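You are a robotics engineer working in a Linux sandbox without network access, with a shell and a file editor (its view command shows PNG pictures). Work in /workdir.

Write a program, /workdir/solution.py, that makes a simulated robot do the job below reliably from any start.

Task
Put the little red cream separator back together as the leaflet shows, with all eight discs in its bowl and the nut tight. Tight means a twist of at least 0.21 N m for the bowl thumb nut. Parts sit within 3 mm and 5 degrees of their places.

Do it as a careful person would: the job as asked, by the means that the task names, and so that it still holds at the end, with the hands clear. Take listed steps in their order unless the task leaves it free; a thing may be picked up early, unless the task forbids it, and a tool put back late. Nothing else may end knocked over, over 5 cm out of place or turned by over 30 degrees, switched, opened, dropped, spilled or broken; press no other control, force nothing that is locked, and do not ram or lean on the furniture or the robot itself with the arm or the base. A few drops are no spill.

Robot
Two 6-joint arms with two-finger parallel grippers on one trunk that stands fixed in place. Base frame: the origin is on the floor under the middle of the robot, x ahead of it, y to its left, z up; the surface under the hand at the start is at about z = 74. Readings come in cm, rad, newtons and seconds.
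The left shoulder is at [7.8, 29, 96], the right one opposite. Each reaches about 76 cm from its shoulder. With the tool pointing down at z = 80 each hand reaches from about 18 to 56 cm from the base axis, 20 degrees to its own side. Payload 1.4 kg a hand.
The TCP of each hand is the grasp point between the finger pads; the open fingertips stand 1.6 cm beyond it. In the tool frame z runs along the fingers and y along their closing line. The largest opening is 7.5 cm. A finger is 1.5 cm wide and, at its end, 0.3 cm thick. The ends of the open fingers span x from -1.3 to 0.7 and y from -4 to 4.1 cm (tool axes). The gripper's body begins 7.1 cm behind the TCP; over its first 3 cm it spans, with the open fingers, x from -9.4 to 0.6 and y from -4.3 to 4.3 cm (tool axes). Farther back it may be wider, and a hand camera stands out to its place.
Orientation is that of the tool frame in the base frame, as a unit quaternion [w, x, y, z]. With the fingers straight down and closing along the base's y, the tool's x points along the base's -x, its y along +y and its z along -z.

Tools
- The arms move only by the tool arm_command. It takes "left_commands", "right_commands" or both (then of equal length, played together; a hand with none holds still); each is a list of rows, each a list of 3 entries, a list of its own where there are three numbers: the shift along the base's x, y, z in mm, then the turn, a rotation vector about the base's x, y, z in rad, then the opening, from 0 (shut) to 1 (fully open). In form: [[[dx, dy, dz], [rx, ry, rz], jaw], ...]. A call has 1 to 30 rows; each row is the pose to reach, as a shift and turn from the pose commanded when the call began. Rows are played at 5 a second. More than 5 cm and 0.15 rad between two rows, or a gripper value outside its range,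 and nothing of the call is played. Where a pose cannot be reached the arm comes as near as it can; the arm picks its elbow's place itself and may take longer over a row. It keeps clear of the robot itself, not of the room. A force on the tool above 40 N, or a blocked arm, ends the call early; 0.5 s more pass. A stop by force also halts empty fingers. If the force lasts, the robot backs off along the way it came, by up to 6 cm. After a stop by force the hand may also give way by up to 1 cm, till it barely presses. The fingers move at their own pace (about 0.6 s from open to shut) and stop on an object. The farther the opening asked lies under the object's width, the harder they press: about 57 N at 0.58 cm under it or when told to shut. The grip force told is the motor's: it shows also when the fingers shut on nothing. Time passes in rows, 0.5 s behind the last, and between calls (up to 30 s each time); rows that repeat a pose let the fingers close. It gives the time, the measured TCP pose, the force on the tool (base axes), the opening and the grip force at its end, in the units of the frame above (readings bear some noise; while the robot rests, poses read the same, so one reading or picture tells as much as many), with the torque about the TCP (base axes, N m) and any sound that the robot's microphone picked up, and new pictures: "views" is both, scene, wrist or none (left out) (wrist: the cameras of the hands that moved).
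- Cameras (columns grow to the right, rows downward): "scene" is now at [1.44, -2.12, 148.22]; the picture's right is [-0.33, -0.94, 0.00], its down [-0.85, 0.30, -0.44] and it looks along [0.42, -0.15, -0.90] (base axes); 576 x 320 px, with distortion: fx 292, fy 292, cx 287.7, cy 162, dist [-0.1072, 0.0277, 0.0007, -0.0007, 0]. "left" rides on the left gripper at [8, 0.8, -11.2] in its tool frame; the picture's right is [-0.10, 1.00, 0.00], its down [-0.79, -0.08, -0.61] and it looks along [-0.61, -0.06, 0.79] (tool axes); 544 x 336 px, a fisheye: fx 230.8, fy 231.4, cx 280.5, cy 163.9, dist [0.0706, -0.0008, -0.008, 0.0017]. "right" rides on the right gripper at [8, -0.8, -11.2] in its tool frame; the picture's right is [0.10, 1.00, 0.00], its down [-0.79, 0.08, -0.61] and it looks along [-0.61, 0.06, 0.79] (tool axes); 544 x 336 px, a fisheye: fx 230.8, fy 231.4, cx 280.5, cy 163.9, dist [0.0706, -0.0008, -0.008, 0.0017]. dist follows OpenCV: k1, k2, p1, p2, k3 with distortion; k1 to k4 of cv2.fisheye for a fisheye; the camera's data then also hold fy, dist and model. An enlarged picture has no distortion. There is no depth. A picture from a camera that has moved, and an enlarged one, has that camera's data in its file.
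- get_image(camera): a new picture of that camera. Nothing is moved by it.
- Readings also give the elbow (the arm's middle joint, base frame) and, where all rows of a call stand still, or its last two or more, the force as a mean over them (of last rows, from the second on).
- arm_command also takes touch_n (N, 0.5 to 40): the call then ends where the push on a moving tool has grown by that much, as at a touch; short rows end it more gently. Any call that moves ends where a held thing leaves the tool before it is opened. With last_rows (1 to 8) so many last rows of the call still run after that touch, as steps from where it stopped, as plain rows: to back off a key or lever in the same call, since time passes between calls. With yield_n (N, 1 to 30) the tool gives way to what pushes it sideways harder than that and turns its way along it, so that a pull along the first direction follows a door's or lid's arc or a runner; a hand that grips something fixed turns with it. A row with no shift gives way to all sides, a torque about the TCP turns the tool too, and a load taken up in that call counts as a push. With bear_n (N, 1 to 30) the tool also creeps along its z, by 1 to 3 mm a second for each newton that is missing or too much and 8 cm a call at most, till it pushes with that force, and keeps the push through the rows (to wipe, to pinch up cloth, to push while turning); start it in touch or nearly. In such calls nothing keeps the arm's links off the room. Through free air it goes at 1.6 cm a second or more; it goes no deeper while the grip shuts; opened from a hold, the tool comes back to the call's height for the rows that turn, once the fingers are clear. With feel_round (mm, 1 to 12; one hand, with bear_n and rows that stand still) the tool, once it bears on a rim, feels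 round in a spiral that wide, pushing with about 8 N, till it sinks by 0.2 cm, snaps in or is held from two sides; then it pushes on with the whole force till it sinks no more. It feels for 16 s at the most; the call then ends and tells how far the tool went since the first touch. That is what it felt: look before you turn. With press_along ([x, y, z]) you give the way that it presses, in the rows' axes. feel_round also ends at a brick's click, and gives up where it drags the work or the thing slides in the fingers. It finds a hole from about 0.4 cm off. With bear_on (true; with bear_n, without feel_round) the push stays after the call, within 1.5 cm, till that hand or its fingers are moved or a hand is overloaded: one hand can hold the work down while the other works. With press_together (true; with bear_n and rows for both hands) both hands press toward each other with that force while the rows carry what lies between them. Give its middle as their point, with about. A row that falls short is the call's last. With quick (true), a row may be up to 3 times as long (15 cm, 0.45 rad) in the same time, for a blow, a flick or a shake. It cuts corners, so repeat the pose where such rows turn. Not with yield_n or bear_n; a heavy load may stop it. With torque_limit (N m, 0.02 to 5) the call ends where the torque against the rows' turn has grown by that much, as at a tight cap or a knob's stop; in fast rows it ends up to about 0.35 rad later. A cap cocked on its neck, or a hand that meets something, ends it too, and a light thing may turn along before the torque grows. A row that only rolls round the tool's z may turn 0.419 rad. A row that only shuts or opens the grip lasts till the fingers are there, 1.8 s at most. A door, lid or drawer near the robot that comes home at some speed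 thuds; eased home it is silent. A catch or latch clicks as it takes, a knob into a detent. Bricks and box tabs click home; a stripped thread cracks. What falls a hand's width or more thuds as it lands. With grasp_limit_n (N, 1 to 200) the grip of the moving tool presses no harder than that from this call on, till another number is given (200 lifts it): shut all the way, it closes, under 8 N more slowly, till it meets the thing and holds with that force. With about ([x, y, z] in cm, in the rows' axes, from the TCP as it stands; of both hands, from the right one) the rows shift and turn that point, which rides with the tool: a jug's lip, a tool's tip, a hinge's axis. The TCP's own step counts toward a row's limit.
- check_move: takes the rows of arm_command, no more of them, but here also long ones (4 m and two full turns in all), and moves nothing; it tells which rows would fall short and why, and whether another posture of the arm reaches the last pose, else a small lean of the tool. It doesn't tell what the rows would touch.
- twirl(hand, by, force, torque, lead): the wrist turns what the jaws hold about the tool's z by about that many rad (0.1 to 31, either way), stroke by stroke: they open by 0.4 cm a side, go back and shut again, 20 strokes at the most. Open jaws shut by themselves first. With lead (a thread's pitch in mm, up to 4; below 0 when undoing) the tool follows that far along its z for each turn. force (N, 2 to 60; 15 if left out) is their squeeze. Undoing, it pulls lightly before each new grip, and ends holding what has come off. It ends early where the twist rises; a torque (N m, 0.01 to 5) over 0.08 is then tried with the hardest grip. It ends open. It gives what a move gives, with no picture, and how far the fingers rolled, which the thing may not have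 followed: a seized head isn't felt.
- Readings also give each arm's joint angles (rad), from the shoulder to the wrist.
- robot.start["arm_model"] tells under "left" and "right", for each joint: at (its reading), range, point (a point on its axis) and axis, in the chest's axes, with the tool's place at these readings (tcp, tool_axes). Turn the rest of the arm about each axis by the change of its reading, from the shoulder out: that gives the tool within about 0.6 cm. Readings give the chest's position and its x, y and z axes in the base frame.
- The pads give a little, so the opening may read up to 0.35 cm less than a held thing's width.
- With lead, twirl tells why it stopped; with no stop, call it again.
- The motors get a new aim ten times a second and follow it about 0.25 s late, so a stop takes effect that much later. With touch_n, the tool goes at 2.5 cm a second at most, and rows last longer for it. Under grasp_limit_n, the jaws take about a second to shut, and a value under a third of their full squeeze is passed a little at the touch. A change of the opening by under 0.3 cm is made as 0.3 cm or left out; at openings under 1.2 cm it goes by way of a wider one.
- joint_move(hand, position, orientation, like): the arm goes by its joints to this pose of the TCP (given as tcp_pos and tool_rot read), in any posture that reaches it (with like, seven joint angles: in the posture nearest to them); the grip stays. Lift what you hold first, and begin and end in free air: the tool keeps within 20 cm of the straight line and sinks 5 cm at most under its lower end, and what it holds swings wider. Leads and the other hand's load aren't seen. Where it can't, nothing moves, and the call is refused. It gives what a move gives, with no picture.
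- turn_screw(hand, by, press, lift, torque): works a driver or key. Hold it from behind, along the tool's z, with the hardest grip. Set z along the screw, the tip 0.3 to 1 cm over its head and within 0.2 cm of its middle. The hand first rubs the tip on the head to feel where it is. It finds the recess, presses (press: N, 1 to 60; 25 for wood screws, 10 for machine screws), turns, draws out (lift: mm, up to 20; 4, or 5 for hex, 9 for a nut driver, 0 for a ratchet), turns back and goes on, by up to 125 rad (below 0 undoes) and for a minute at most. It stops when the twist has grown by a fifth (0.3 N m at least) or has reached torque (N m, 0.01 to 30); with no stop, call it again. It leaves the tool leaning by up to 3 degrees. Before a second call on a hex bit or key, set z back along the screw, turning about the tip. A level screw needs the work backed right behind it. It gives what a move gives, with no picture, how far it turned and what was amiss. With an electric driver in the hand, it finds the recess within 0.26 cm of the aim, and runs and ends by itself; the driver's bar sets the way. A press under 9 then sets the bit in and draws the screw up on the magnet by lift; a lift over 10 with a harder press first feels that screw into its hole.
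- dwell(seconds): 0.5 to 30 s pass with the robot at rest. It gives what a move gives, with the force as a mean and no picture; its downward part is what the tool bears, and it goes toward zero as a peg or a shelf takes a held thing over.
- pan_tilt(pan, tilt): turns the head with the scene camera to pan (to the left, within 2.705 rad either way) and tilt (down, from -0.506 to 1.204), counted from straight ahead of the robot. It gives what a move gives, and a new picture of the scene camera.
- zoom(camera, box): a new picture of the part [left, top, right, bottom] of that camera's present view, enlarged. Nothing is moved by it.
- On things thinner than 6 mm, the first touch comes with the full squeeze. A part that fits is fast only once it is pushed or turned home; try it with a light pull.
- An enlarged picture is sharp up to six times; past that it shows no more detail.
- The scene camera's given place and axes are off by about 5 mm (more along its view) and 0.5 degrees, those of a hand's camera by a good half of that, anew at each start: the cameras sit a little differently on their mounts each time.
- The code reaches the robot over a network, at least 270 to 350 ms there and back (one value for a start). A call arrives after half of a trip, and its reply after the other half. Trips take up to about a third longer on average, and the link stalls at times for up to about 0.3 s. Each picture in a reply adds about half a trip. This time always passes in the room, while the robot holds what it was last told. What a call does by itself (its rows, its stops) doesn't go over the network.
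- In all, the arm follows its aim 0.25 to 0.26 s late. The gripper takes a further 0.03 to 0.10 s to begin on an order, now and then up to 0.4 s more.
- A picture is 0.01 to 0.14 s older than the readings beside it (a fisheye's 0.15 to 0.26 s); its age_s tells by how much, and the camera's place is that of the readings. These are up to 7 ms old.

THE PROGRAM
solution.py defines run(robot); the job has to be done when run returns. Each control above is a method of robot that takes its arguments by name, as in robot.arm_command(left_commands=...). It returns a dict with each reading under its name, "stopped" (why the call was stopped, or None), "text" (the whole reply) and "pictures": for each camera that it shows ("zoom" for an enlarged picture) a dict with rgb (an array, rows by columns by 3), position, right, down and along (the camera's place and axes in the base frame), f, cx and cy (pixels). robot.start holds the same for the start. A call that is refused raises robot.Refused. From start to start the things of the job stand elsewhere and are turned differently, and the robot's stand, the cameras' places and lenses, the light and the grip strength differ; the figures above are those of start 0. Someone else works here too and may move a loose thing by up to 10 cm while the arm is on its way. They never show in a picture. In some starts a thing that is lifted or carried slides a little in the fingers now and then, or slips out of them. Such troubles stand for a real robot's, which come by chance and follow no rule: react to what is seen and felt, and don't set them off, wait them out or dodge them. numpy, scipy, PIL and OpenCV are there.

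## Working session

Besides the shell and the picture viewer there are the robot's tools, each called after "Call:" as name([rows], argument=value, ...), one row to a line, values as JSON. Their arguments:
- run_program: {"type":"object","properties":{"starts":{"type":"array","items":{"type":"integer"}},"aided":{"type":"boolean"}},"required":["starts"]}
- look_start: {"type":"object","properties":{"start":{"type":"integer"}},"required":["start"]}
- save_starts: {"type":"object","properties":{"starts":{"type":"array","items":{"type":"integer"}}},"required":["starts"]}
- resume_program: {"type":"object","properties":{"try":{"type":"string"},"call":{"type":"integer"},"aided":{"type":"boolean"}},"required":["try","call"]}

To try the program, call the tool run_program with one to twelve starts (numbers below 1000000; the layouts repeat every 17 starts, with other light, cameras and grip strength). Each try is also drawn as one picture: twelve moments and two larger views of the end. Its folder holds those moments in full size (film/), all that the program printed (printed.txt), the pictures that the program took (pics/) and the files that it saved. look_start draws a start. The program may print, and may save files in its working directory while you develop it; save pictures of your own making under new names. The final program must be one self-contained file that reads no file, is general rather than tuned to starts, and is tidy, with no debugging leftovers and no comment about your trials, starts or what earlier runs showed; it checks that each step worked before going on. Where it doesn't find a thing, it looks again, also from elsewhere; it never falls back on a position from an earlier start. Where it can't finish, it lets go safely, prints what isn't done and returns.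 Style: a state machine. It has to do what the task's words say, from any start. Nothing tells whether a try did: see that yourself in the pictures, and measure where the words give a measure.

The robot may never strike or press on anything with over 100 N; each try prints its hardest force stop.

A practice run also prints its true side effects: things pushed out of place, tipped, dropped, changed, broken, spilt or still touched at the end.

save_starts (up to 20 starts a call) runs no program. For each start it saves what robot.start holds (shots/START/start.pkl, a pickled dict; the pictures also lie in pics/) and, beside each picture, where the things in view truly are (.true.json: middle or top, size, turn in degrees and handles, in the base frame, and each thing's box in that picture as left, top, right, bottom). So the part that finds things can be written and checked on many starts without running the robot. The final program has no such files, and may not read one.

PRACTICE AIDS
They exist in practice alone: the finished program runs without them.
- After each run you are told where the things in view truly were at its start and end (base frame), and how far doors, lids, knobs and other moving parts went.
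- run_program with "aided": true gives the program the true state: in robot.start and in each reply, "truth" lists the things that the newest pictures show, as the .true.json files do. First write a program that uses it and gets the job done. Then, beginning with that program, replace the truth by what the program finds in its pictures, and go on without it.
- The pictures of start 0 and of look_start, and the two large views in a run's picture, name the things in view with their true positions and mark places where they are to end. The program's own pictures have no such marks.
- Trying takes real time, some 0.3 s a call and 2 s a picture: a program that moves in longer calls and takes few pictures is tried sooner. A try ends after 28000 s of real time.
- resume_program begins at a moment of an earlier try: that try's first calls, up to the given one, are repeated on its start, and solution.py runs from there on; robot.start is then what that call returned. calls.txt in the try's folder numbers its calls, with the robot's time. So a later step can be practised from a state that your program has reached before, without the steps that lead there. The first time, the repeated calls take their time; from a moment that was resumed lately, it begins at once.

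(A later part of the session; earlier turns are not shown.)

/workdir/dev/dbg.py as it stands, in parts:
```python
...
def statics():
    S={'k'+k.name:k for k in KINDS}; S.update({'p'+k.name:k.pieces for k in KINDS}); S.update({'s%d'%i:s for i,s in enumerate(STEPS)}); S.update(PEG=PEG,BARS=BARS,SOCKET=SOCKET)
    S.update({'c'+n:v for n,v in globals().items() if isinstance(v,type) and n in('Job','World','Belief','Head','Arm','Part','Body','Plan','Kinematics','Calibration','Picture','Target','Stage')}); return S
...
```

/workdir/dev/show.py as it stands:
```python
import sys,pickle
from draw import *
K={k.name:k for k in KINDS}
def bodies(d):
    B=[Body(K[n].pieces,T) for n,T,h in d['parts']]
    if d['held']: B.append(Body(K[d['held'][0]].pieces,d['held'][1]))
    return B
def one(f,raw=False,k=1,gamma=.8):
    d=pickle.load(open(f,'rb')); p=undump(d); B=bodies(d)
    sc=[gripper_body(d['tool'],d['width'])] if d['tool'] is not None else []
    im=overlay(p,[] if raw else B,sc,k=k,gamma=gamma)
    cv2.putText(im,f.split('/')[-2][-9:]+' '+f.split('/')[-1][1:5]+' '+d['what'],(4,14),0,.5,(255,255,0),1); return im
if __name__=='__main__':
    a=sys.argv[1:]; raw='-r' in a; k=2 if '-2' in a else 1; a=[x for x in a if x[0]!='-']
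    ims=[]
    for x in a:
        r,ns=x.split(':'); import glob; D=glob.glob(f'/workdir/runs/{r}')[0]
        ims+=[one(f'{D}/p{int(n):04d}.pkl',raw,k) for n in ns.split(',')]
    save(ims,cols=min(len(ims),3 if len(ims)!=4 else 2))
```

Call:
run_program(starts=[0,4,9])

```text
start 0: the program ran to its end; ended at 122 s after 44 calls; force stops 0; side effects: skimmer ring is still touched; picture: runs/017_start0/film.png
truly, at the start (base frame, cm): separator stand middle [41.0, -10.0, 79.4], turned -90.0 degrees; bowl base middle [49.5, 3.0, 80.0], turned -90.0 degrees; bowl ring middle [50.0, 11.5, 76.1], turned -90.0 degrees; cone disc middle [27.0, 3.5, 76.7], turned -90.0 degrees; cone disc middle [27.0, 11.5, 76.7], turned -90.0 degrees; cone disc middle [27.0, 19.5, 76.7], turned -90.0 degrees; cone disc middle [27.0, 27.5, 76.7], turned -90.0 degrees; cone disc middle [34.5, 3.5, 76.7], turned -90.0 degrees; cone disc middle [34.5, 11.5, 76.7], turned -90.0 degrees; cone disc middle [34.5, 19.5, 76.7], turned -90.0 degrees; cone disc middle [34.5, 27.5, 76.7], turned -90.0 degrees; dividing disc middle [42.2, 11.5, 77.2], turned -90.0 degrees; bowl hood middle [48.5, 29.8, 77.9], turned -52.0 degrees; skim milk spout middle [28.5, -28.0, 77.5], turned -90.0 degrees; cream spout middle [40.5, -28.0, 77.0], turned -90.0 degrees; float chamber middle [25.1, -46.7, 77.0], turned -132.0 degrees
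truly, at the end (base frame, cm): separator stand middle [41.0, -10.0, 79.4], turned -90.0 degrees; bowl base middle [41.1, -10.0, 86.2], turned -102.0 degrees; bowl ring middle [41.2, -9.8, 92.3], turned -51.0 degrees; cone disc middle [27.0, 3.5, 76.7], turned -90.0 degrees; cone disc middle [27.0, 11.5, 76.7], turned -90.0 degrees; cone disc middle [27.0, 19.5, 76.7], turned -90.0 degrees; cone disc middle [27.0, 27.5, 76.7], turned -90.0 degrees; cone disc middle [34.5, 3.5, 76.7], turned -90.0 degrees; cone disc middle [34.5, 11.5, 76.7], turned -90.0 degrees; cone disc middle [34.5, 19.5, 76.7], turned -90.0 degrees; cone disc middle [34.5, 27.5, 76.7], turned -90.0 degrees; dividing disc middle [42.2, 11.5, 77.2], turned -90.0 degrees; bowl hood middle [48.5, 29.8, 77.9], turned -52.0 degrees; skim milk spout middle [28.5, -28.0, 77.5], turned -90.0 degrees; cream spout middle [40.5, -28.0, 77.0], turned -90.0 degrees; float chamber middle [25.1, -46.7, 77.0], turned -132.0 degrees
CRASH             ~~~~~~^^^^^
  File "solution.py", line 1708, in freeze
    b=io.BytesIO(); v=job.world.head.view; pickle.dump(None if v is None else dict(position=v.T[:3,3],right=v.T[:3,0],down=v.T[:3,1],along=v.T[:3,2],f=v.focal[0],fy=v.focal[1],cx=v.centre[0],cy=v.centre[1],model=v.lens,dist=v.k),b); P(b).dump(job); return zlib.compress(b.getvalue())
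                                                                                                                                                                                                                                         ~~~~~~~~~^^^^^
_pickle.PicklingError: Can't pickle <class '<run_path>.Lathe'>: import of module '<run_path>' failed
 | step 1 real 413 s

start 4: the program ran to its end; ended at 96 s after 40 calls; force stops 0; side effects: skimmer ring is still touched; picture: runs/017_start4/film.png
truly, at the start (base frame, cm): separator stand middle [46.0, -10.0, 79.4], turned -90.0 degrees; bowl base middle [54.5, 3.0, 80.0], turned -90.0 degrees; bowl ring middle [55.0, 11.5, 76.1], turned -90.0 degrees; cone disc middle [32.0, 3.5, 76.7], turned -90.0 degrees; cone disc middle [32.0, 11.5, 76.7], turned -90.0 degrees; cone disc middle [32.0, 19.5, 76.7], turned -90.0 degrees; cone disc middle [32.0, 27.5, 76.7], turned -90.0 degrees; cone disc middle [39.5, 3.5, 76.7], turned -90.0 degrees; cone disc middle [39.5, 11.5, 76.7], turned -90.0 degrees; cone disc middle [39.5, 19.5, 76.7], turned -90.0 degrees; cone disc middle [39.5, 27.5, 76.7], turned -90.0 degrees; dividing disc middle [47.2, 11.5, 77.2], turned -90.0 degrees; bowl hood middle [50.8, 30.3, 77.9], turned -15.0 degrees; skim milk spout middle [33.5, -28.1, 77.5], turned -90.0 degrees; cream spout middle [45.5, -28.1, 77.0], turned -90.0 degrees; float chamber middle [31.8, -47.6, 77.0], turned -5.0 degrees
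truly, at the end (base frame, cm): separator stand middle [46.0, -10.0, 79.4], turned -90.0 degrees; bowl base middle [45.9, -10.0, 86.2], turned -101.0 degrees; bowl ring middle [45.9, -9.9, 92.6], turned -40.0 degrees; cone disc middle [32.0, 3.5, 76.7], turned -90.0 degrees; cone disc middle [32.0, 11.5, 76.7], turned -90.0 degrees; cone disc middle [32.0, 19.5, 76.7], turned -90.0 degrees; cone disc middle [39.5, 3.5, 76.7], turned -90.0 degrees; cone disc middle [39.5, 11.5, 76.7], turned -90.0 degrees; cone disc middle [39.5, 19.5, 76.7], turned -90.0 degrees; cone disc middle [39.5, 27.5, 76.7], turned -90.0 degrees; dividing disc middle [47.2, 11.5, 77.2], turned -90.0 degrees; bowl hood middle [50.8, 30.3, 77.9], turned -15.0 degrees; skim milk spout middle [33.5, -28.1, 77.5], turned -90.0 degrees; cream spout middle [45.5, -28.1, 77.0], turned -90.0 degrees; float chamber middle [31.8, -47.6, 77.0], turned -5.0 degrees; float middle [56.0, -23.0, 76.1], turned -90.0 degrees
CRASH             ~~~~~~^^^^^
  File "solution.py", line 1708, in freeze
    b=io.BytesIO(); v=job.world.head.view; pickle.dump(None if v is None else dict(position=v.T[:3,3],right=v.T[:3,0],down=v.T[:3,1],along=v.T[:3,2],f=v.focal[0],fy=v.focal[1],cx=v.centre[0],cy=v.centre[1],model=v.lens,dist=v.k),b); P(b).dump(job); return zlib.compress(b.getvalue())
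                                                                                                                                                                                                                                         ~~~~~~~~~^^^^^
_pickle.PicklingError: Can't pickle <class '<run_path>.Lathe'>: import of module '<run_path>' failed
 | step 1 real 343 s

start 9: the program ran to its end; ended at 87 s after 30 calls; force stops 0; side effects: none; picture: runs/017_start9/film.png
truly, at the start (base frame, cm): separator stand middle [41.0, -20.0, 79.4], turned -90.0 degrees; bowl base middle [49.5, -7.0, 80.0], turned -90.0 degrees; bowl ring middle [50.0, 1.5, 76.1], turned -90.0 degrees; cone disc middle [27.0, -6.5, 76.7], turned -90.0 degrees; cone disc middle [27.0, 1.5, 76.7], turned -90.0 degrees; cone disc middle [27.0, 9.5, 76.7], turned -90.0 degrees; cone disc middle [27.0, 17.5, 76.7], turned -90.0 degrees; cone disc middle [34.5, -6.5, 76.7], turned -90.0 degrees; cone disc middle [34.5, 1.5, 76.7], turned -90.0 degrees; cone disc middle [34.5, 9.5, 76.7], turned -90.0 degrees; cone disc middle [34.5, 17.5, 76.7], turned -90.0 degrees; dividing disc middle [42.2, 1.5, 77.2], turned -90.0 degrees; bowl hood middle [49.8, 15.4, 77.9], turned 11.0 degrees; skim milk spout middle [28.5, -38.0, 77.5], turned -90.0 degrees; cream spout middle [40.5, -38.0, 77.0], turned -90.0 degrees; float chamber middle [28.1, -66.4, 76.8], turned -1.0 degrees
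truly, at the end (base frame, cm): separator stand middle [41.0, -20.0, 79.4], turned -90.0 degrees; bowl base middle [37.1, -21.7, 85.2], turned -97.0 degrees; bowl ring middle [50.0, 1.5, 76.1], turned -90.0 degrees; cone disc middle [27.0, -6.5, 76.7], turned -90.0 degrees; cone disc middle [27.0, 1.5, 76.7], turned -90.0 degrees; cone disc middle [27.0, 9.5, 76.7], turned -90.0 degrees; cone disc middle [27.0, 17.5, 76.7], turned -90.0 degrees; cone disc middle [34.5, -6.5, 76.7], turned -90.0 degrees; cone disc middle [34.5, 1.5, 76.7], turned -90.0 degrees; cone disc middle [34.5, 9.5, 76.7], turned -90.0 degrees; cone disc middle [34.5, 17.5, 76.7], turned -90.0 degrees; dividing disc middle [42.2, 1.5, 77.2], turned -90.0 degrees; bowl hood middle [49.8, 15.4, 77.9], turned 11.0 degrees; skim milk spout middle [28.5, -38.0, 77.5], turned -90.0 degrees; cream spout middle [40.5, -38.0, 77.0], turned -90.0 degrees; float chamber middle [28.1, -66.4, 76.8], turned -1.0 degrees
FAILURE the bowl base is not on its seat | step 0 real 308 s
```

```bash
cd /workdir; cat > dev/lg.sh <<'E'
#!/bin/bash
# dev/lg.sh RUN [from-pattern] : compact log
sed -n "/${2:-.}/,\$p" /workdir/runs/$1/log.txt | grep -v 'travel None' | sed 's/-0\. /0 /g; s/-0\.\]/0]/g; s/\([0-9]\)\. /\1 /g; s/\([0-9]\)\.\]/\1]/g; s/\([ [(-]\)0\./\1./g; s/  */ /g; s/\[ /[/g; s/ \]/]/g' | cut -c1-230
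E
chmod +x dev/lg.sh; for s in 0 4 9; do dev/lg.sh 017_start$s 'step 1 ' | head -48; done
```

```text
== step 1 bowl ring left cost 2.1 tilt 25 at [49.63 11.74 75.9]
 [37 105s] approach fit(.72/186 [-.76 .1 -.18] [.4 .7 .3])
 [39 109s] descend None -.01 F[-5 1 1] g0
 [41 111s] at grip [-.02 -.17 .29] [-.2 -.1 -.4]
 [42 116s] closed 2.66 F[0 0 0] g12
 [43 118s] lifted 2.66 F[-1 0 -1] g12
CRASH ~~~~~~^^^^^
 File "solution.py", line 1708, in freeze
 b=io.BytesIO(); v=job.world.head.view; pickle.dump(None if v is None else dict(position=v.T[:3,3],right=v.T[:3,0],down=v.T[:3,1],along=v.T[:3,2],f=v.focal[0],fy=v.focal[1],cx=v.centre[0],cy=v.centre[1],model=v.lens,dist=v.k),b); 
 ~~~~~~~~~^^^^^
_pickle.PicklingError: Can't pickle <class '<run_path>.Lathe'>: import of module '<run_path>' failed

== step 1 bowl ring left cost 3.8 tilt 30 at [55.2 12.22 75.9]
 [33 77s] approach fit(.70/199 [-.24 -.09 -.01] [.4 .3 .2])
 [35 81s] descend None -.17 F[0 1 0] g0
 [37 83s] at grip [.13 -.07 .22] [-.1 -.3 .1]
 [38 88s] closed 2.75 F[0 1 0] g8
 [39 89s] lifted 2.75 F[-3 0 -2] g9
CRASH ~~~~~~^^^^^
 File "solution.py", line 1708, in freeze
 b=io.BytesIO(); v=job.world.head.view; pickle.dump(None if v is None else dict(position=v.T[:3,3],right=v.T[:3,0],down=v.T[:3,1],along=v.T[:3,2],f=v.focal[0],fy=v.focal[1],cx=v.centre[0],cy=v.centre[1],model=v.lens,dist=v.k),b); 
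 ~~~~~~~~~^^^^^
_pickle.PicklingError: Can't pickle <class '<run_path>.Lathe'>: import of module '<run_path>' failed
```

```bash
cd /workdir; sed -i "s/S.update(PEG=PEG,BARS=BARS,SOCKET=SOCKET)/S.update(PEG=PEG,BARS=BARS,SOCKET=SOCKET,ringshape=RING.shape)/" dev/dbg.py; dev/lg.sh 017_start9; ls runs/017_start9/p*.pkl; cd dev; python3 show.py 017_start9:$(ls ../runs/017_start9/p*.pkl | sed 's/.*p0*\([0-9]*\).pkl/\1/' | tail -3 | paste -sd,)
```

```text
-> survey
== step 0 bowl base right cost .0 tilt 15 at [49.92 -7.3 74.95]
 [13 56s] approach fit(.71/352 [-.11 .08 .02] [.2 .3 0])
 [15 61s] descend None -.08 F[0 0 2] g0
 [17 63s] at grip [-.08 0 -.08] [-.1 .2 .1]
 [18 65s] closed 1.33 F[-1 -1 0] g38
 [19 68s] lifted 1.33 F[0 0 -3] g38
 [21 73s] measure fit(.70/335 [.01 .1 -.03] [.2 .1 -.2]) fit(.67/294 [-.08 -.01 .04] [.1 .2 0])
 [23 75s] measure fit(.74/331 [.03 -.04 -.02] [0 0 -.1]) fit(.67/294 [-.01 -.01 .01] [0 -.1 0])
 [23 75s] align [-.08 -.03 -.34] [0 .6 0]
 [26] STOP stopped in row 6 (right hand): the force on the tool changed by as much as was asked; the commanded pose now lies on the row's line, as far along as the tool got
 [26 80s] descend stopped in row 6 (right hand): the force on the tool changed by as much as was asked; the commanded pose now lies on the row's line, as far along as the tool got 1.43 F[-2 0 1] g38
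 [27] STOP stopped in row 4 (right hand): the force on the tool changed by as much as was asked; the commanded pose now lies on the row's line, as far along as the tool got
 [27 82s] descend stopped in row 4 (right hand): the force on the tool changed by as much as was asked; the commanded pose now lies on the row's line, as far along as the tool got 1.43 F[2 0 2] g38
 [27 82s] inserted 1.43 [.24 .14 -1.43] [.2 -.2 0] F[2 0 2] g38
 [30 86s] verify fit(.03/356 [-.02 0 -.03] [0 -.3 0]) [0 -.01 .01] [0 0 0]
FAILURE the bowl base is not on its seat
runs/017_start9/p0013.pkl
runs/017_start9/p0021.pkl
runs/017_start9/p0023.pkl
runs/017_start9/p0030.pkl
```

View /workdir/dev/out/a.png

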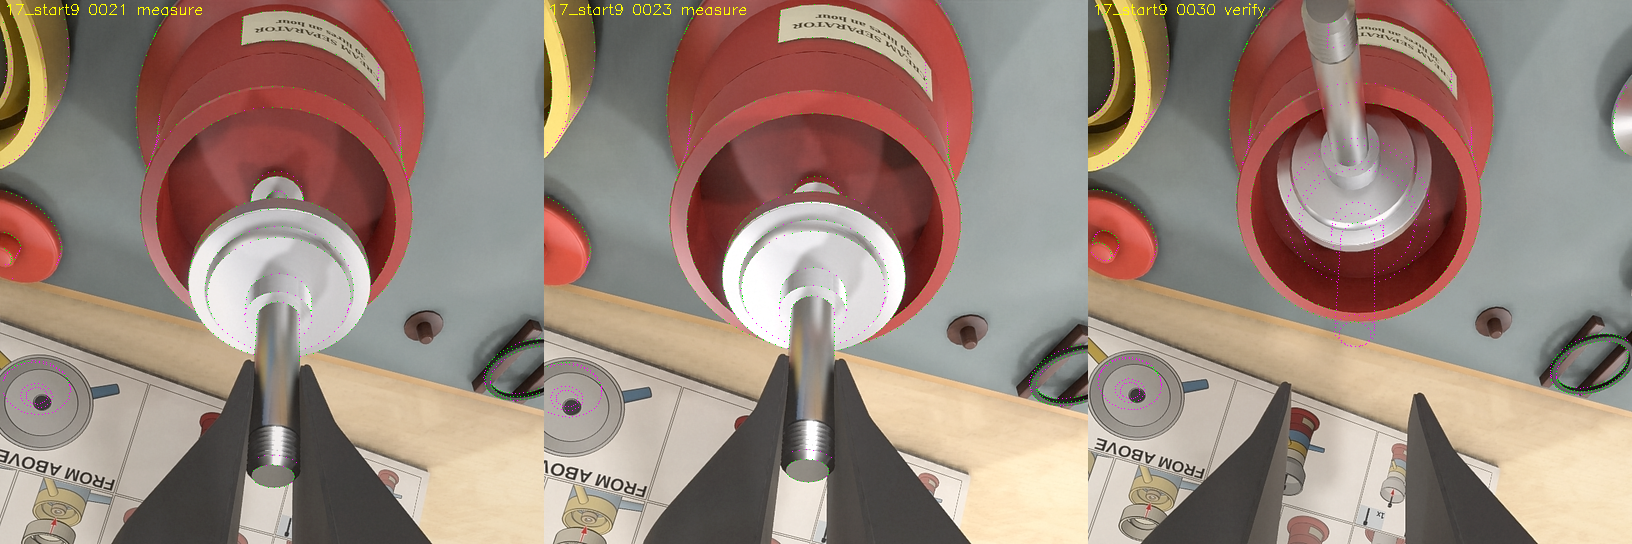

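```bash
cd /workdir; ls dev dev/src runs | head -120; wc -l dev/src/*.py
```

```text
dev:
base.py
build.sh
core.py
dbg.py
draw.py
e1.py
e2.py
e3.py
e4.py
g1.py
g2.py
g3.py
g4.py
g5.py
g6.py
g7.py
g8.py
lag.py
lay.py
lg.sh
mont.py
out
refine.py
resume.sh
shapes0.py
show.py
src
t1.py
t10.py
t11.py
t12.py
t2.py
t3.py
t4.py
t5.py
t6.py
t7.py
t8.py
t9.py
tab.py
vis0.py
x1.py
x2.py

dev/src:
a_geometry.py
b_vision.py
c_parts.py
d_arm.py
e_world.py
f_plan.py
g_job.py

runs:
002_start14
003_start14
004_start14
005_start14
006_start0
007_start10
007_start11
007_start2
007_start6
008_start10
008_start2
008_start4
009_start4
010_start0
010_start4
011_start0
011_start2
011_start4
012_start0
013_start0
014_start0
015_start0
016_start0
017_start0
017_start4
017_start9
  305 dev/src/a_geometry.py
  277 dev/src/b_vision.py
  183 dev/src/c_parts.py
  326 dev/src/d_arm.py
  188 dev/src/e_world.py
  113 dev/src/f_plan.py
  272 dev/src/g_job.py
 1664 total
```

```bash
cd /workdir; cat dev/src/a_geometry.py dev/src/c_parts.py
```

```text
"""Puts the little cream separator together as its leaflet shows.

All parts are solids of revolution.  Their outlines are fitted to the edges in the pictures: the
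scene camera maps the table, and the hand cameras calibrate the arms, measure each part before it
is gripped, while it is held and after it is seated.  Lengths are in cm, poses are 4 x 4 matrices
in the base frame.
"""
import itertools
from dataclasses import dataclass

import cv2
import numpy as np
from scipy.spatial import ConvexHull
from scipy.spatial.transform import Rotation

DEG = np.pi / 180
UP = np.array([0.0, 0.0, 1.0])


# ---------------------------------------------------------------- rigid motions

def pose(position=(0, 0, 0), rotation=np.eye(3)):
    T = np.zeros(np.broadcast_shapes(np.shape(position)[:-1], np.shape(rotation)[:-2]) + (4, 4))
    T[..., :3, :3], T[..., :3, 3], T[..., 3, 3] = rotation, position, 1
    return T


def turn(vector):
    return Rotation.from_rotvec(vector).as_matrix()


def rotation_vector(R):
    return Rotation.from_matrix(R).as_rotvec()


def orthonormal(axes):
    """The rotation whose columns come nearest to the three axes."""
    u, _, v = np.linalg.svd(np.array(axes, float).T)
    return u @ v


def inverse(T):
    return np.linalg.inv(T)


def apply(T, points):
    return np.asarray(points) @ T[:3, :3].T + T[:3, 3]


def apply_all(poses, points):
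    """Each of an array of poses applied to all the points."""
    return points @ poses[:, :3, :3].transpose(0, 2, 1) + poses[:, None, :3, 3]


def raised(T, height):
    """The pose moved straight up."""
    return pose(UP * height) @ T


def spin(angle):
    return pose(rotation=turn(np.multiply.outer(angle, UP)))


def motion(twist, pivot):
    """The rigid motion that turns about the pivot by twist[3:] and then shifts by twist[:3]."""
    R = turn(twist[3:])
    return pose(pivot + twist[:3] - pivot @ R.T, R)


def twist_of(D, pivot):
    return np.r_[apply(D, pivot) - pivot, rotation_vector(D[:3, :3])]


def twist_to(T, goal):
    """Shift and turn that lead from one pose to another."""
    return twist_of(goal @ inverse(T), T[:3, 3])


def unit(v):
    return v / (np.linalg.norm(v, axis=-1, keepdims=True) + 1e-12)


def wrap(angle):
    return (angle + np.pi) % (2 * np.pi) - np.pi


def swing(a, b):
    """The smallest rotation that takes direction a to direction b."""
    axis = np.cross(a, b)
    return turn(unit(axis) * np.arctan2(np.linalg.norm(axis), a @ b))


def angle_between(a, b):
    return np.arctan2(np.linalg.norm(np.cross(a, b)), a @ b)


def yaw_of(T):
    return np.arctan2(T[1, 0] - T[0, 1], T[0, 0] + T[1, 1])


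def carried(offset):
    """Turns a twist about one point into the same twist about the point at this offset from it."""
    matrix = np.eye(6)
    matrix[:3, 3:] = np.cross(np.eye(3), offset).T
    return matrix


def spread(shift, angle, axes=None):
    """Covariance of a twist from its standard deviations, given along the axes."""
    sigma = np.r_[np.broadcast_to(shift, 3), np.broadcast_to(angle, 3)]
    frame = np.kron(np.eye(2), np.eye(3) if axes is None else axes)
    return frame @ np.diag(sigma ** 2) @ frame.T


# ---------------------------------------------------------------- shapes

class Lathe:
    """A solid of revolution about z.  Its profile runs counter-clockwise in the (r, z) plane."""

    def __init__(self, profile, smooth=()):
        self.start = np.array(profile, float)
        self.end = np.roll(self.start, -1, 0)
        self.length = np.linalg.norm(self.end - self.start, axis=1)
        self.along = unit(self.end - self.start)
        self.normal = self.along[:, ::-1] * [1, -1]
        self.radius, self.height = self.start.max(0)
        self.middle = UP * self.height / 2
        corners = unit(self.normal + np.roll(self.normal, 1, 0))
        circles = []
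        for i, (corner, outward) in enumerate(zip(self.start, corners)):
            if corner[0] > 0 and i not in smooth:
                count = int(np.clip(corner[0] * 24, 24, 96))
                angles = (np.arange(count) + 0.5) * 2 * np.pi / count
                circles.append((self.revolve(corner, angles), self.revolve((1, 0), angles + np.pi / 2),
                                self.revolve(outward, angles)))
        self.circles = [np.concatenate(column) for column in zip(*circles)]

    @staticmethod
    def revolve(rz, angle):
        r, z = np.asarray(rz, float).T
        return np.stack(np.broadcast_arrays(r * np.cos(angle), r * np.sin(angle), z), -1)

    def outline(self, eye):
        """Points and tangents of the creases and silhouettes that are seen from the eye."""
        pieces = [self.circles]
        distance, azimuth = np.hypot(eye[0], eye[1]) + 1e-9, np.arctan2(eye[1], eye[0])
        for start, along, normal, length in zip(self.start, self.along, self.normal, self.length):
            if normal[0] < 0.05 or length < 0.25:
                continue
            cosine = (normal[0] * start[0] + normal[1] * (start[1] - eye[2])) / (normal[0] * distance)
            if abs(cosine) < 0.98:
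                count = int(length / 0.2)
                rz = start + np.outer((np.arange(count) + 0.5) * length / count, along)
                for side in (-1, 1):
                    angles = np.full(count, azimuth + side * np.arccos(cosine))
                    pieces.append([self.revolve(v, angles) for v in (rz, along, normal)])
        points, tangents, outward = [np.concatenate(column) for column in zip(*pieces)]
        seen = ~self.hides(points + 0.012 * outward, eye)
        return points[seen], tangents[seen]

    def surface(self, eye):
        """Points spread evenly over the faces that are seen from the eye."""
        area = np.cumsum(self.length * (self.start[:, 0] + self.end[:, 0]))
        k = np.arange(240)
        face = np.searchsorted(area, (k + 0.5) / len(k) * area[-1])
        rz = self.start[face] + (self.end - self.start)[face] * (0.25 + 0.5 * (k * 0.7549 % 1))[:, None]
        points = self.revolve(rz + 0.012 * self.normal[face], k * 2.39996)
        return points[~self.hides(points, eye)]

    def hides(self, points, eye):
        """Tells for each point whether the solid lies between it and the eye."""
        ray = eye - points
        z, dz = points[:, 2:], ray[:, 2:] + 1e-9
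        pp, pd, dd = [(a[:, :2] * b[:, :2]).sum(1, keepdims=True)
                      for a, b in ((points, points), (points, ray), (ray, ray))]
        low, high = np.minimum(self.start, self.end), np.maximum(self.start, self.end)
        flat = low[:, 1] == high[:, 1]
        t = (low[flat, 1] - z) / dz
        r2 = pp + 2 * t * pd + t * t * dd
        hit = ((t > 0) & (t < 1) & (r2 >= low[flat, 0] ** 2) & (r2 <= high[flat, 0] ** 2)).any(1)
        cone = ~flat & (high[:, 0] > 0)
        slope = self.along[cone, 0] / self.along[cone, 1]
        r, dr = self.start[cone, 0] + slope * (z - self.start[cone, 1]), slope * dz
        a, b = dd - dr * dr + 1e-12, pd - r * dr
        square = b * b - a * (pp - r * r)
        root = np.sqrt(np.maximum(square, 0))
        for t in ((root - b) / a, (-root - b) / a):
            level = z + t * dz
            hit |= ((square > 0) & (t > 0) & (t < 1) & (level >= low[cone, 1]) & (level <= high[cone, 1])).any(1)
        return hit

    def distance(self, points):
        """Distance of the points from the solid, negative inside; only a lower bound where it is large."""
        rz = np.stack([np.hypot(points[..., 0], points[..., 1]), points[..., 2]], -1)
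        distance = np.maximum(rz[..., 0] - self.radius, np.abs(rz[..., 1] - self.height / 2) - self.height / 2)
        near = distance < 6
        faces = self.start[:, 0] + self.end[:, 0] > 0
        way, along, length = rz[near][:, None] - self.start[faces], self.along[faces], self.length[faces]
        gaps = np.linalg.norm(way - np.clip((way * along).sum(2), 0, length)[..., None] * along, axis=2)
        level = (way[..., 1] > 0) != (way[..., 1] > length * along[:, 1])
        crossings = level & ((way * self.normal[faces]).sum(2) * along[:, 1] < 0)
        distance[near] = gaps.min(1) * (1 - 2 * (crossings.sum(1) % 2))
        return distance


class Wire:
    """Straight edges that hide nothing."""

    def __init__(self, corners, step=0.6):
        points, tangents = [], []
        for a, b in zip(np.array(corners[:-1], float), np.array(corners[1:], float)):
            count = max(1, int(np.linalg.norm(b - a) / step))
            points.append(a + np.outer((np.arange(count) + 0.5) / count, b - a))
            tangents.append(np.tile(unit(b - a), (count, 1)))
        self.points, self.tangents = np.concatenate(points), np.concatenate(tangents)

    def outline(self, eye):
        return self.points, self.tangents

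    def hides(self, points, eye):
        return np.zeros(len(points), bool)

    def distance(self, points):
        return np.full(points.shape[:-1], np.inf)


class Block:
    """A convex solid that only hides other things."""

    def __init__(self, corners, margin=0.0):
        self.planes = ConvexHull(corners).equations - [0, 0, 0, margin]

    def hides(self, points, eye):
        height = points @ self.planes[:, :3].T + self.planes[:, 3]
        rate = (eye - points) @ self.planes[:, :3].T + 1e-12
        t = -height / rate
        return np.where(rate < 0, t, 0).max(1).clip(0) < np.where(rate > 0, t, 1).min(1).clip(None, 1)


class Body:
    """Shapes that are fixed to each other, at a pose."""

    def __init__(self, pieces, T):
        self.pieces, self.T = pieces, T

    @property
    def position(self):
        return self.T[:3, 3]

    @property
    def axis(self):
        return self.T[:3, 2]

    @property
    def top(self):
        return self.points()[:, 2].max()

    def points(self):
        """Points round the body's creases."""
        return np.concatenate([apply(frame, shape.circles[0][::5]) for shape, frame, _ in self.placed()
                               if isinstance(shape, Lathe)])

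    @property
    def middle(self):
        shape, offset = self.pieces[0]
        return apply(self.T @ offset, shape.middle)

    def placed(self):
        for shape, offset in self.pieces:
            frame = self.T @ offset
            yield shape, frame, inverse(frame)

    def outline(self, eye):
        points, tangents = [], []
        for k, (shape, frame, back) in enumerate(self.placed()):
            p, t = shape.outline(apply(back, eye))
            p, t = apply(frame, p), t @ frame[:3, :3].T
            seen = ~Body(self.pieces[:k] + self.pieces[k + 1:], self.T).hides(p, eye)
            points.append(p[seen])
            tangents.append(t[seen])
        return np.concatenate(points), np.concatenate(tangents)

    def surface(self, eye):
        shape, frame, back = next(self.placed())
        return apply(frame, shape.surface(apply(back, eye)))

    def hides(self, points, eye):
        hit = np.zeros(len(points), bool)
        for shape, _, back in self.placed():
            local, origin = apply(back, points), apply(back, eye)
            near = np.ones(len(points), bool)
            if isinstance(shape, Lathe):
                miss = np.linalg.norm(np.cross(shape.middle - origin, unit(local - origin)), axis=1)
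                near = miss < np.hypot(shape.radius, shape.height / 2)
            if near.any():
                hit[near] |= shape.hides(local[near], origin)
        return hit

    def distance(self, points):
        return np.min([shape.distance(apply(back, points)) for shape, _, back in self.placed()], 0)


def solid(shape):
    return [(shape, np.eye(4))]


# ---------------------------------------------------------------- the parts

TABLE, MAT = 74.0, 74.9


def rod(radius, top, bottom=0.0):
    return Lathe([(0, bottom), (radius, bottom), (radius, top), (0, top)])


def stand_pieces():
    """The stand with its label, which is on the +x side."""
    body = Lathe([(0, 0), (6.78, 0), (6.78, 1.2), (5.6, 2), (5.2, 6), (5.2, 9), (4.6, 9), (4.6, 6), (1.1, 6),
                  (1.1, 6.4), (0.48, 6.4), (0.48, 7.55), (0.3, 7.8), (0, 7.8)], smooth=(3, 4, 7))
    arc = np.linspace(-30, 30, 13) * DEG
    lower, upper = Lathe.revolve((5.58, 2.8), arc), Lathe.revolve((5.33, 5.2), -arc)
    return solid(body) + solid(Wire([*lower, *upper, lower[0]], 0.25))


def spout_pieces(height):
    """A spout with its tube along +x."""
    body = Lathe([(4.2, 0), (4.5, 0), (4.5, 0.7), (5.2, 0.7), (5.2, height - 0.05), (4.6, height), (4.6, 1.0),
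                  (4.3, 1.0), (3.6, height - 1.2), (3.4, height - 1.2)], smooth=(1, 2, 6, 7))
    tube = Lathe([(0, 0), (0.94, 0), (0.8, 6.1), (0, 6.1)], smooth=(1,))
    return solid(body) + [(tube, pose((5.15, 0, 1.92), turn([0, 96.5 * DEG, 0])))]


def cone_pieces(top):
    return solid(Lathe([(0.75, 0.97), (2.3, 0), (2.42, 0), (2.42, 0.22), (1.1, 1.2)]
                       + [(1.1, top)] * (top > 1.2) + [(0.75, top)], smooth=(0, 1)))


PEG = solid(Lathe([(0, 0), (1.5, 0), (1.5, 1.2), (0.62, 1.2), (0.62, 2.7), (0.3, 3.0), (0, 3.0)]))
BARS = [(rod(0.38, 6.95), pose((3.47, side * 1.77, 0.62), turn([0, -90 * DEG, 0]))) for side in (-1, 1)]
SOCKET = solid(rod(1.4, 3.5))

COLOURS = {
    "red": lambda r, g, b: r > 1.7 * np.maximum(g, b),
    "blue": lambda r, g, b: b > 1.35 * r,
    "yellow": lambda r, g, b: (g > 1.55 * b) & (r < 1.6 * g),
    "white": lambda r, g, b: (g > 110) & (r < 1.3 * b) & (b < 1.15 * r),
    "steel": lambda r, g, b: (r < 1.4 * b) & (b < 1.3 * r) & (g > 30),
    "black": lambda r, g, b: np.maximum(r, g) < 75,
}


@dataclass(eq=False)
class Kind:
    name: str
    pieces: list
    colour: str
    rest: float = 0.0       # height over the mat at which its holder bears it
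    holder: list = None
    count: int = 1

    @property
    def shape(self):
        return self.pieces[0][0]


STAND = Kind("stand", stand_pieces(), "red")
BASE = Kind("bowl base", solid(Lathe(
    [(0, 0), (1.4, 0), (1.4, 1.8), (3.1, 1.8), (3.1, 2.4), (2.53, 2.4), (2.4, 2.8), (1.1, 2.8), (1.1, 3.7),
     (0.7, 3.7), (0.7, 9.58), (0.55, 9.77), (0, 9.77)])), "steel")
RING = Kind("bowl ring", solid(Lathe([(2.56, 0), (2.94, 0), (2.93, 0.35), (2.57, 0.35)])), "black", 1.0, BARS)
DISC = Kind("cone disc", cone_pieces(1.2), "steel", 1.2, PEG, 8)
DIVIDER = Kind("dividing disc", cone_pieces(2.2), "white", 1.2, PEG)
HOOD = Kind("bowl hood", solid(Lathe(
    [(0.73, 5.2), (2.65, 3.8), (2.65, 0), (2.95, 0), (2.95, 4), (1.6, 5.2), (1.6, 6), (0.73, 6)],
    smooth=(0, 1))), "steel")
NUT = Kind("thumb nut", solid(Lathe([(0.72, 0), (1.54, 0), (1.54, 1.1), (1.45, 1.2), (0.72, 1.2)], smooth=(3,))), "yellow")
SKIM_SPOUT = Kind("skim milk spout", spout_pieces(5.2), "blue")
CREAM_SPOUT = Kind("cream spout", spout_pieces(4.2), "yellow")
CHAMBER = Kind("float chamber", solid(Lathe(
    [(0, 0), (4.5, 0), (4.5, 0.7), (5.2, 0.7), (5.2, 4.27), (4.6, 4.33), (4.6, 1), (3.23, 1), (3.23, 2.4),
     (3, 2.45), (3, 1), (0, 1)], smooth=(1, 2, 6, 7))), "white")
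FLOAT = Kind("float", solid(Lathe(
    [(0, 0), (2.5, 0), (2.7, 0.15), (2.7, 0.82), (2.52, 1.02), (0.68, 1.02), (0.68, 2.05), (0.59, 2.2), (0, 2.2)],
    smooth=(1, 3, 4, 6))), "red")
TANK = Kind("tank", solid(Lathe(
    [(0, 0), (4.5, 0), (4.5, 0.7), (5.22, 0.7), (7.0, 3.6), (7.16, 8.55), (6.69, 8.55), (6.6, 3.8), (4.96, 0.9),
     (1.1, 0.9), (1.1, 3.3), (0.8, 3.3), (0.55, 2.8), (0.55, 0.9), (0, 0.9)], smooth=(1, 2, 4, 7, 9, 12, 13))), "steel")
PLUG = Kind("plug", solid(Lathe(
    [(0, 0), (0.49, 0), (0.49, 8.05), (1.07, 8.05), (1.07, 9.4), (0.87, 9.6), (0, 9.6)], smooth=(5,))),
    "black", 0.5, SOCKET)
KINDS = [STAND, SKIM_SPOUT, CREAM_SPOUT, TANK, CHAMBER, BASE, DIVIDER, DISC, HOOD, RING, FLOAT, PLUG, NUT]


# ---------------------------------------------------------------- the leaflet

@dataclass
class Grip:
    height: float           # of the contact on the part
    depth: float            # of the fingertips under the contact
    width: float            # of what the fingers close on
    opening: float          # while they come and go
    force: float
    wall: float = 0.0       # radius of the wall that is pinched; 0 for a grip across the middle
    tilt: float = 12.0      # how far the tool best leans (degrees)


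GRIPS = {
    BASE: Grip(7.4, 1.3, 1.4, 3.6, 40),
    RING: Grip(0.17, 0.6, 2.85, 6.9, 10),
    DISC: Grip(0.11, 0.7, 4.84, 6.2, 15),
    DIVIDER: Grip(0.11, 0.7, 4.84, 6.2, 15),
    HOOD: Grip(2.9, 1.3, 5.9, 7.5, 25),
    NUT: Grip(0.75, 0.5, 3.1, 4.6, 25, tilt=0),
    SKIM_SPOUT: Grip(4.2, 0.5, 0.6, 1.45, 40, wall=4.9),
    CREAM_SPOUT: Grip(3.2, 0.5, 0.6, 1.45, 40, wall=4.9),
    CHAMBER: Grip(3.2, 0.5, 0.6, 1.8, 40, wall=4.9),
    FLOAT: Grip(1.8, 0.5, 1.36, 2.8, 15, tilt=20),
    TANK: Grip(7.4, 1.3, 0.47, 2.4, 55, wall=6.92, tilt=35),
    PLUG: Grip(8.75, 1.0, 2.14, 3.8, 30, tilt=35),
}


@dataclass
class Step:
    kind: Kind
    on: Kind                # the part that guides it
    height: float           # of its seat over that part's foot
    mouth: float            # height over the seat from which on it has to be in line
    drop: float = 0.0       # height over the seat at which the fingers have to let go
    bearing: float = None   # direction of a spout's tube, from the stand's front


STEPS = [
    Step(BASE, STAND, 6.4, 1.5),
    Step(RING, BASE, 2.4, 1.3, 0.85),
    *[Step(DISC, BASE, 2.8 + 0.3 * k, 6.4 - 0.3 * k, 0.9) for k in range(8)],
    Step(DIVIDER, BASE, 5.2, 4.0, 0.9),
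    Step(HOOD, BASE, 2.8, 2.9),
    Step(NUT, BASE, 8.8, 1.0, 0.7),
    Step(SKIM_SPOUT, STAND, 8.3, 0.9, bearing=-60 * DEG),
    Step(CREAM_SPOUT, SKIM_SPOUT, 4.5, 0.9, bearing=60 * DEG),
    Step(CHAMBER, CREAM_SPOUT, 3.5, 0.9),
    Step(FLOAT, CHAMBER, 1.0, 1.5, 0.1),
    Step(TANK, CHAMBER, 3.6, 0.9),
    Step(PLUG, TANK, 0.9, 2.5),
]


# ---------------------------------------------------------------- the gripper, in the tool frame

# The fingers' y counts outward from the pad.
FINGERTIP = np.array([(0.59, 1.18, -2.32), (0.55, 0.75, -1.19), (0.58, 0.27, 1.38), (0.52, 0.2, 1.58), (0.48, 0, 1.51),
                      (-0.51, 0, 1.46), (-1.49, 0, 0.46), (-2.38, 0, -0.58)])
FINGER_ROOT = np.array([(0.8, 0, -7.1), (0.8, 2.3, -7.1), (-7, 0, -7.1), (-7, 2.3, -7.1)])
PALM = np.array(list(itertools.product((-9.4, 0.8), (-6, 6), (-7.1, -17))))


def pad_contact(depth, tilt):
    """The middle of the level line across the pads that lies this far over their lowest corner."""
    corner, *far_edge = FINGERTIP[4:] + [0, 0, 0.04]
    up, forward = -np.array([np.sin(tilt), 0, np.cos(tilt)]), np.array([-np.cos(tilt), 0, np.sin(tilt)])
    edge = np.array([corner, *far_edge]) - corner
    return corner + depth * up + forward * (np.interp(depth, edge @ up, edge @ forward) - depth * np.tan(tilt)) / 2


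def both_fingers(points, opening):
    return [(points + [0, opening / 2, 0]) * [1, side, 1] for side in (-1, 1)]


def gripper_body(tool, opening):
    corners = both_fingers(np.vstack([FINGERTIP, FINGER_ROOT]), opening)
    return Body([(Block(points, 0.08), np.eye(4)) for points in corners + [PALM]], tool)


def finger_points(opening):
    """Points along the edges of the fingers."""
    tips = [(0.5, 0, 1.55), (0.5, 0.3, 1.55), (-0.5, 0, 1.5), (-0.5, 0.3, 1.5)]
    shares = np.array([0, 0.12, 0.25, 0.4, 0.6, 0.8])[:, None, None]
    return np.concatenate(both_fingers((tips + shares * (FINGER_ROOT - tips)).reshape(-1, 3), opening))


def hand_balls(camera):
    """Centres and radii of balls that fill the gripper's body and its camera."""
    palm = [(x, y, -8.3, 1.5) for x in np.linspace(-8.2, -0.4, 4) for y in np.linspace(-4.8, 4.8, 5)]
    motor = [(-4.4, 0, z, 3.4) for z in (-11, -14, -17)]
    housing = camera[:3, 3] - 1.3 * camera[:3, 2]
    strut = [(*point, 0.8) for point in np.linspace((0, 0, -13), housing, 4)[:-1]]
    return np.array(palm + motor + strut + [(*housing, 2.0)])
```

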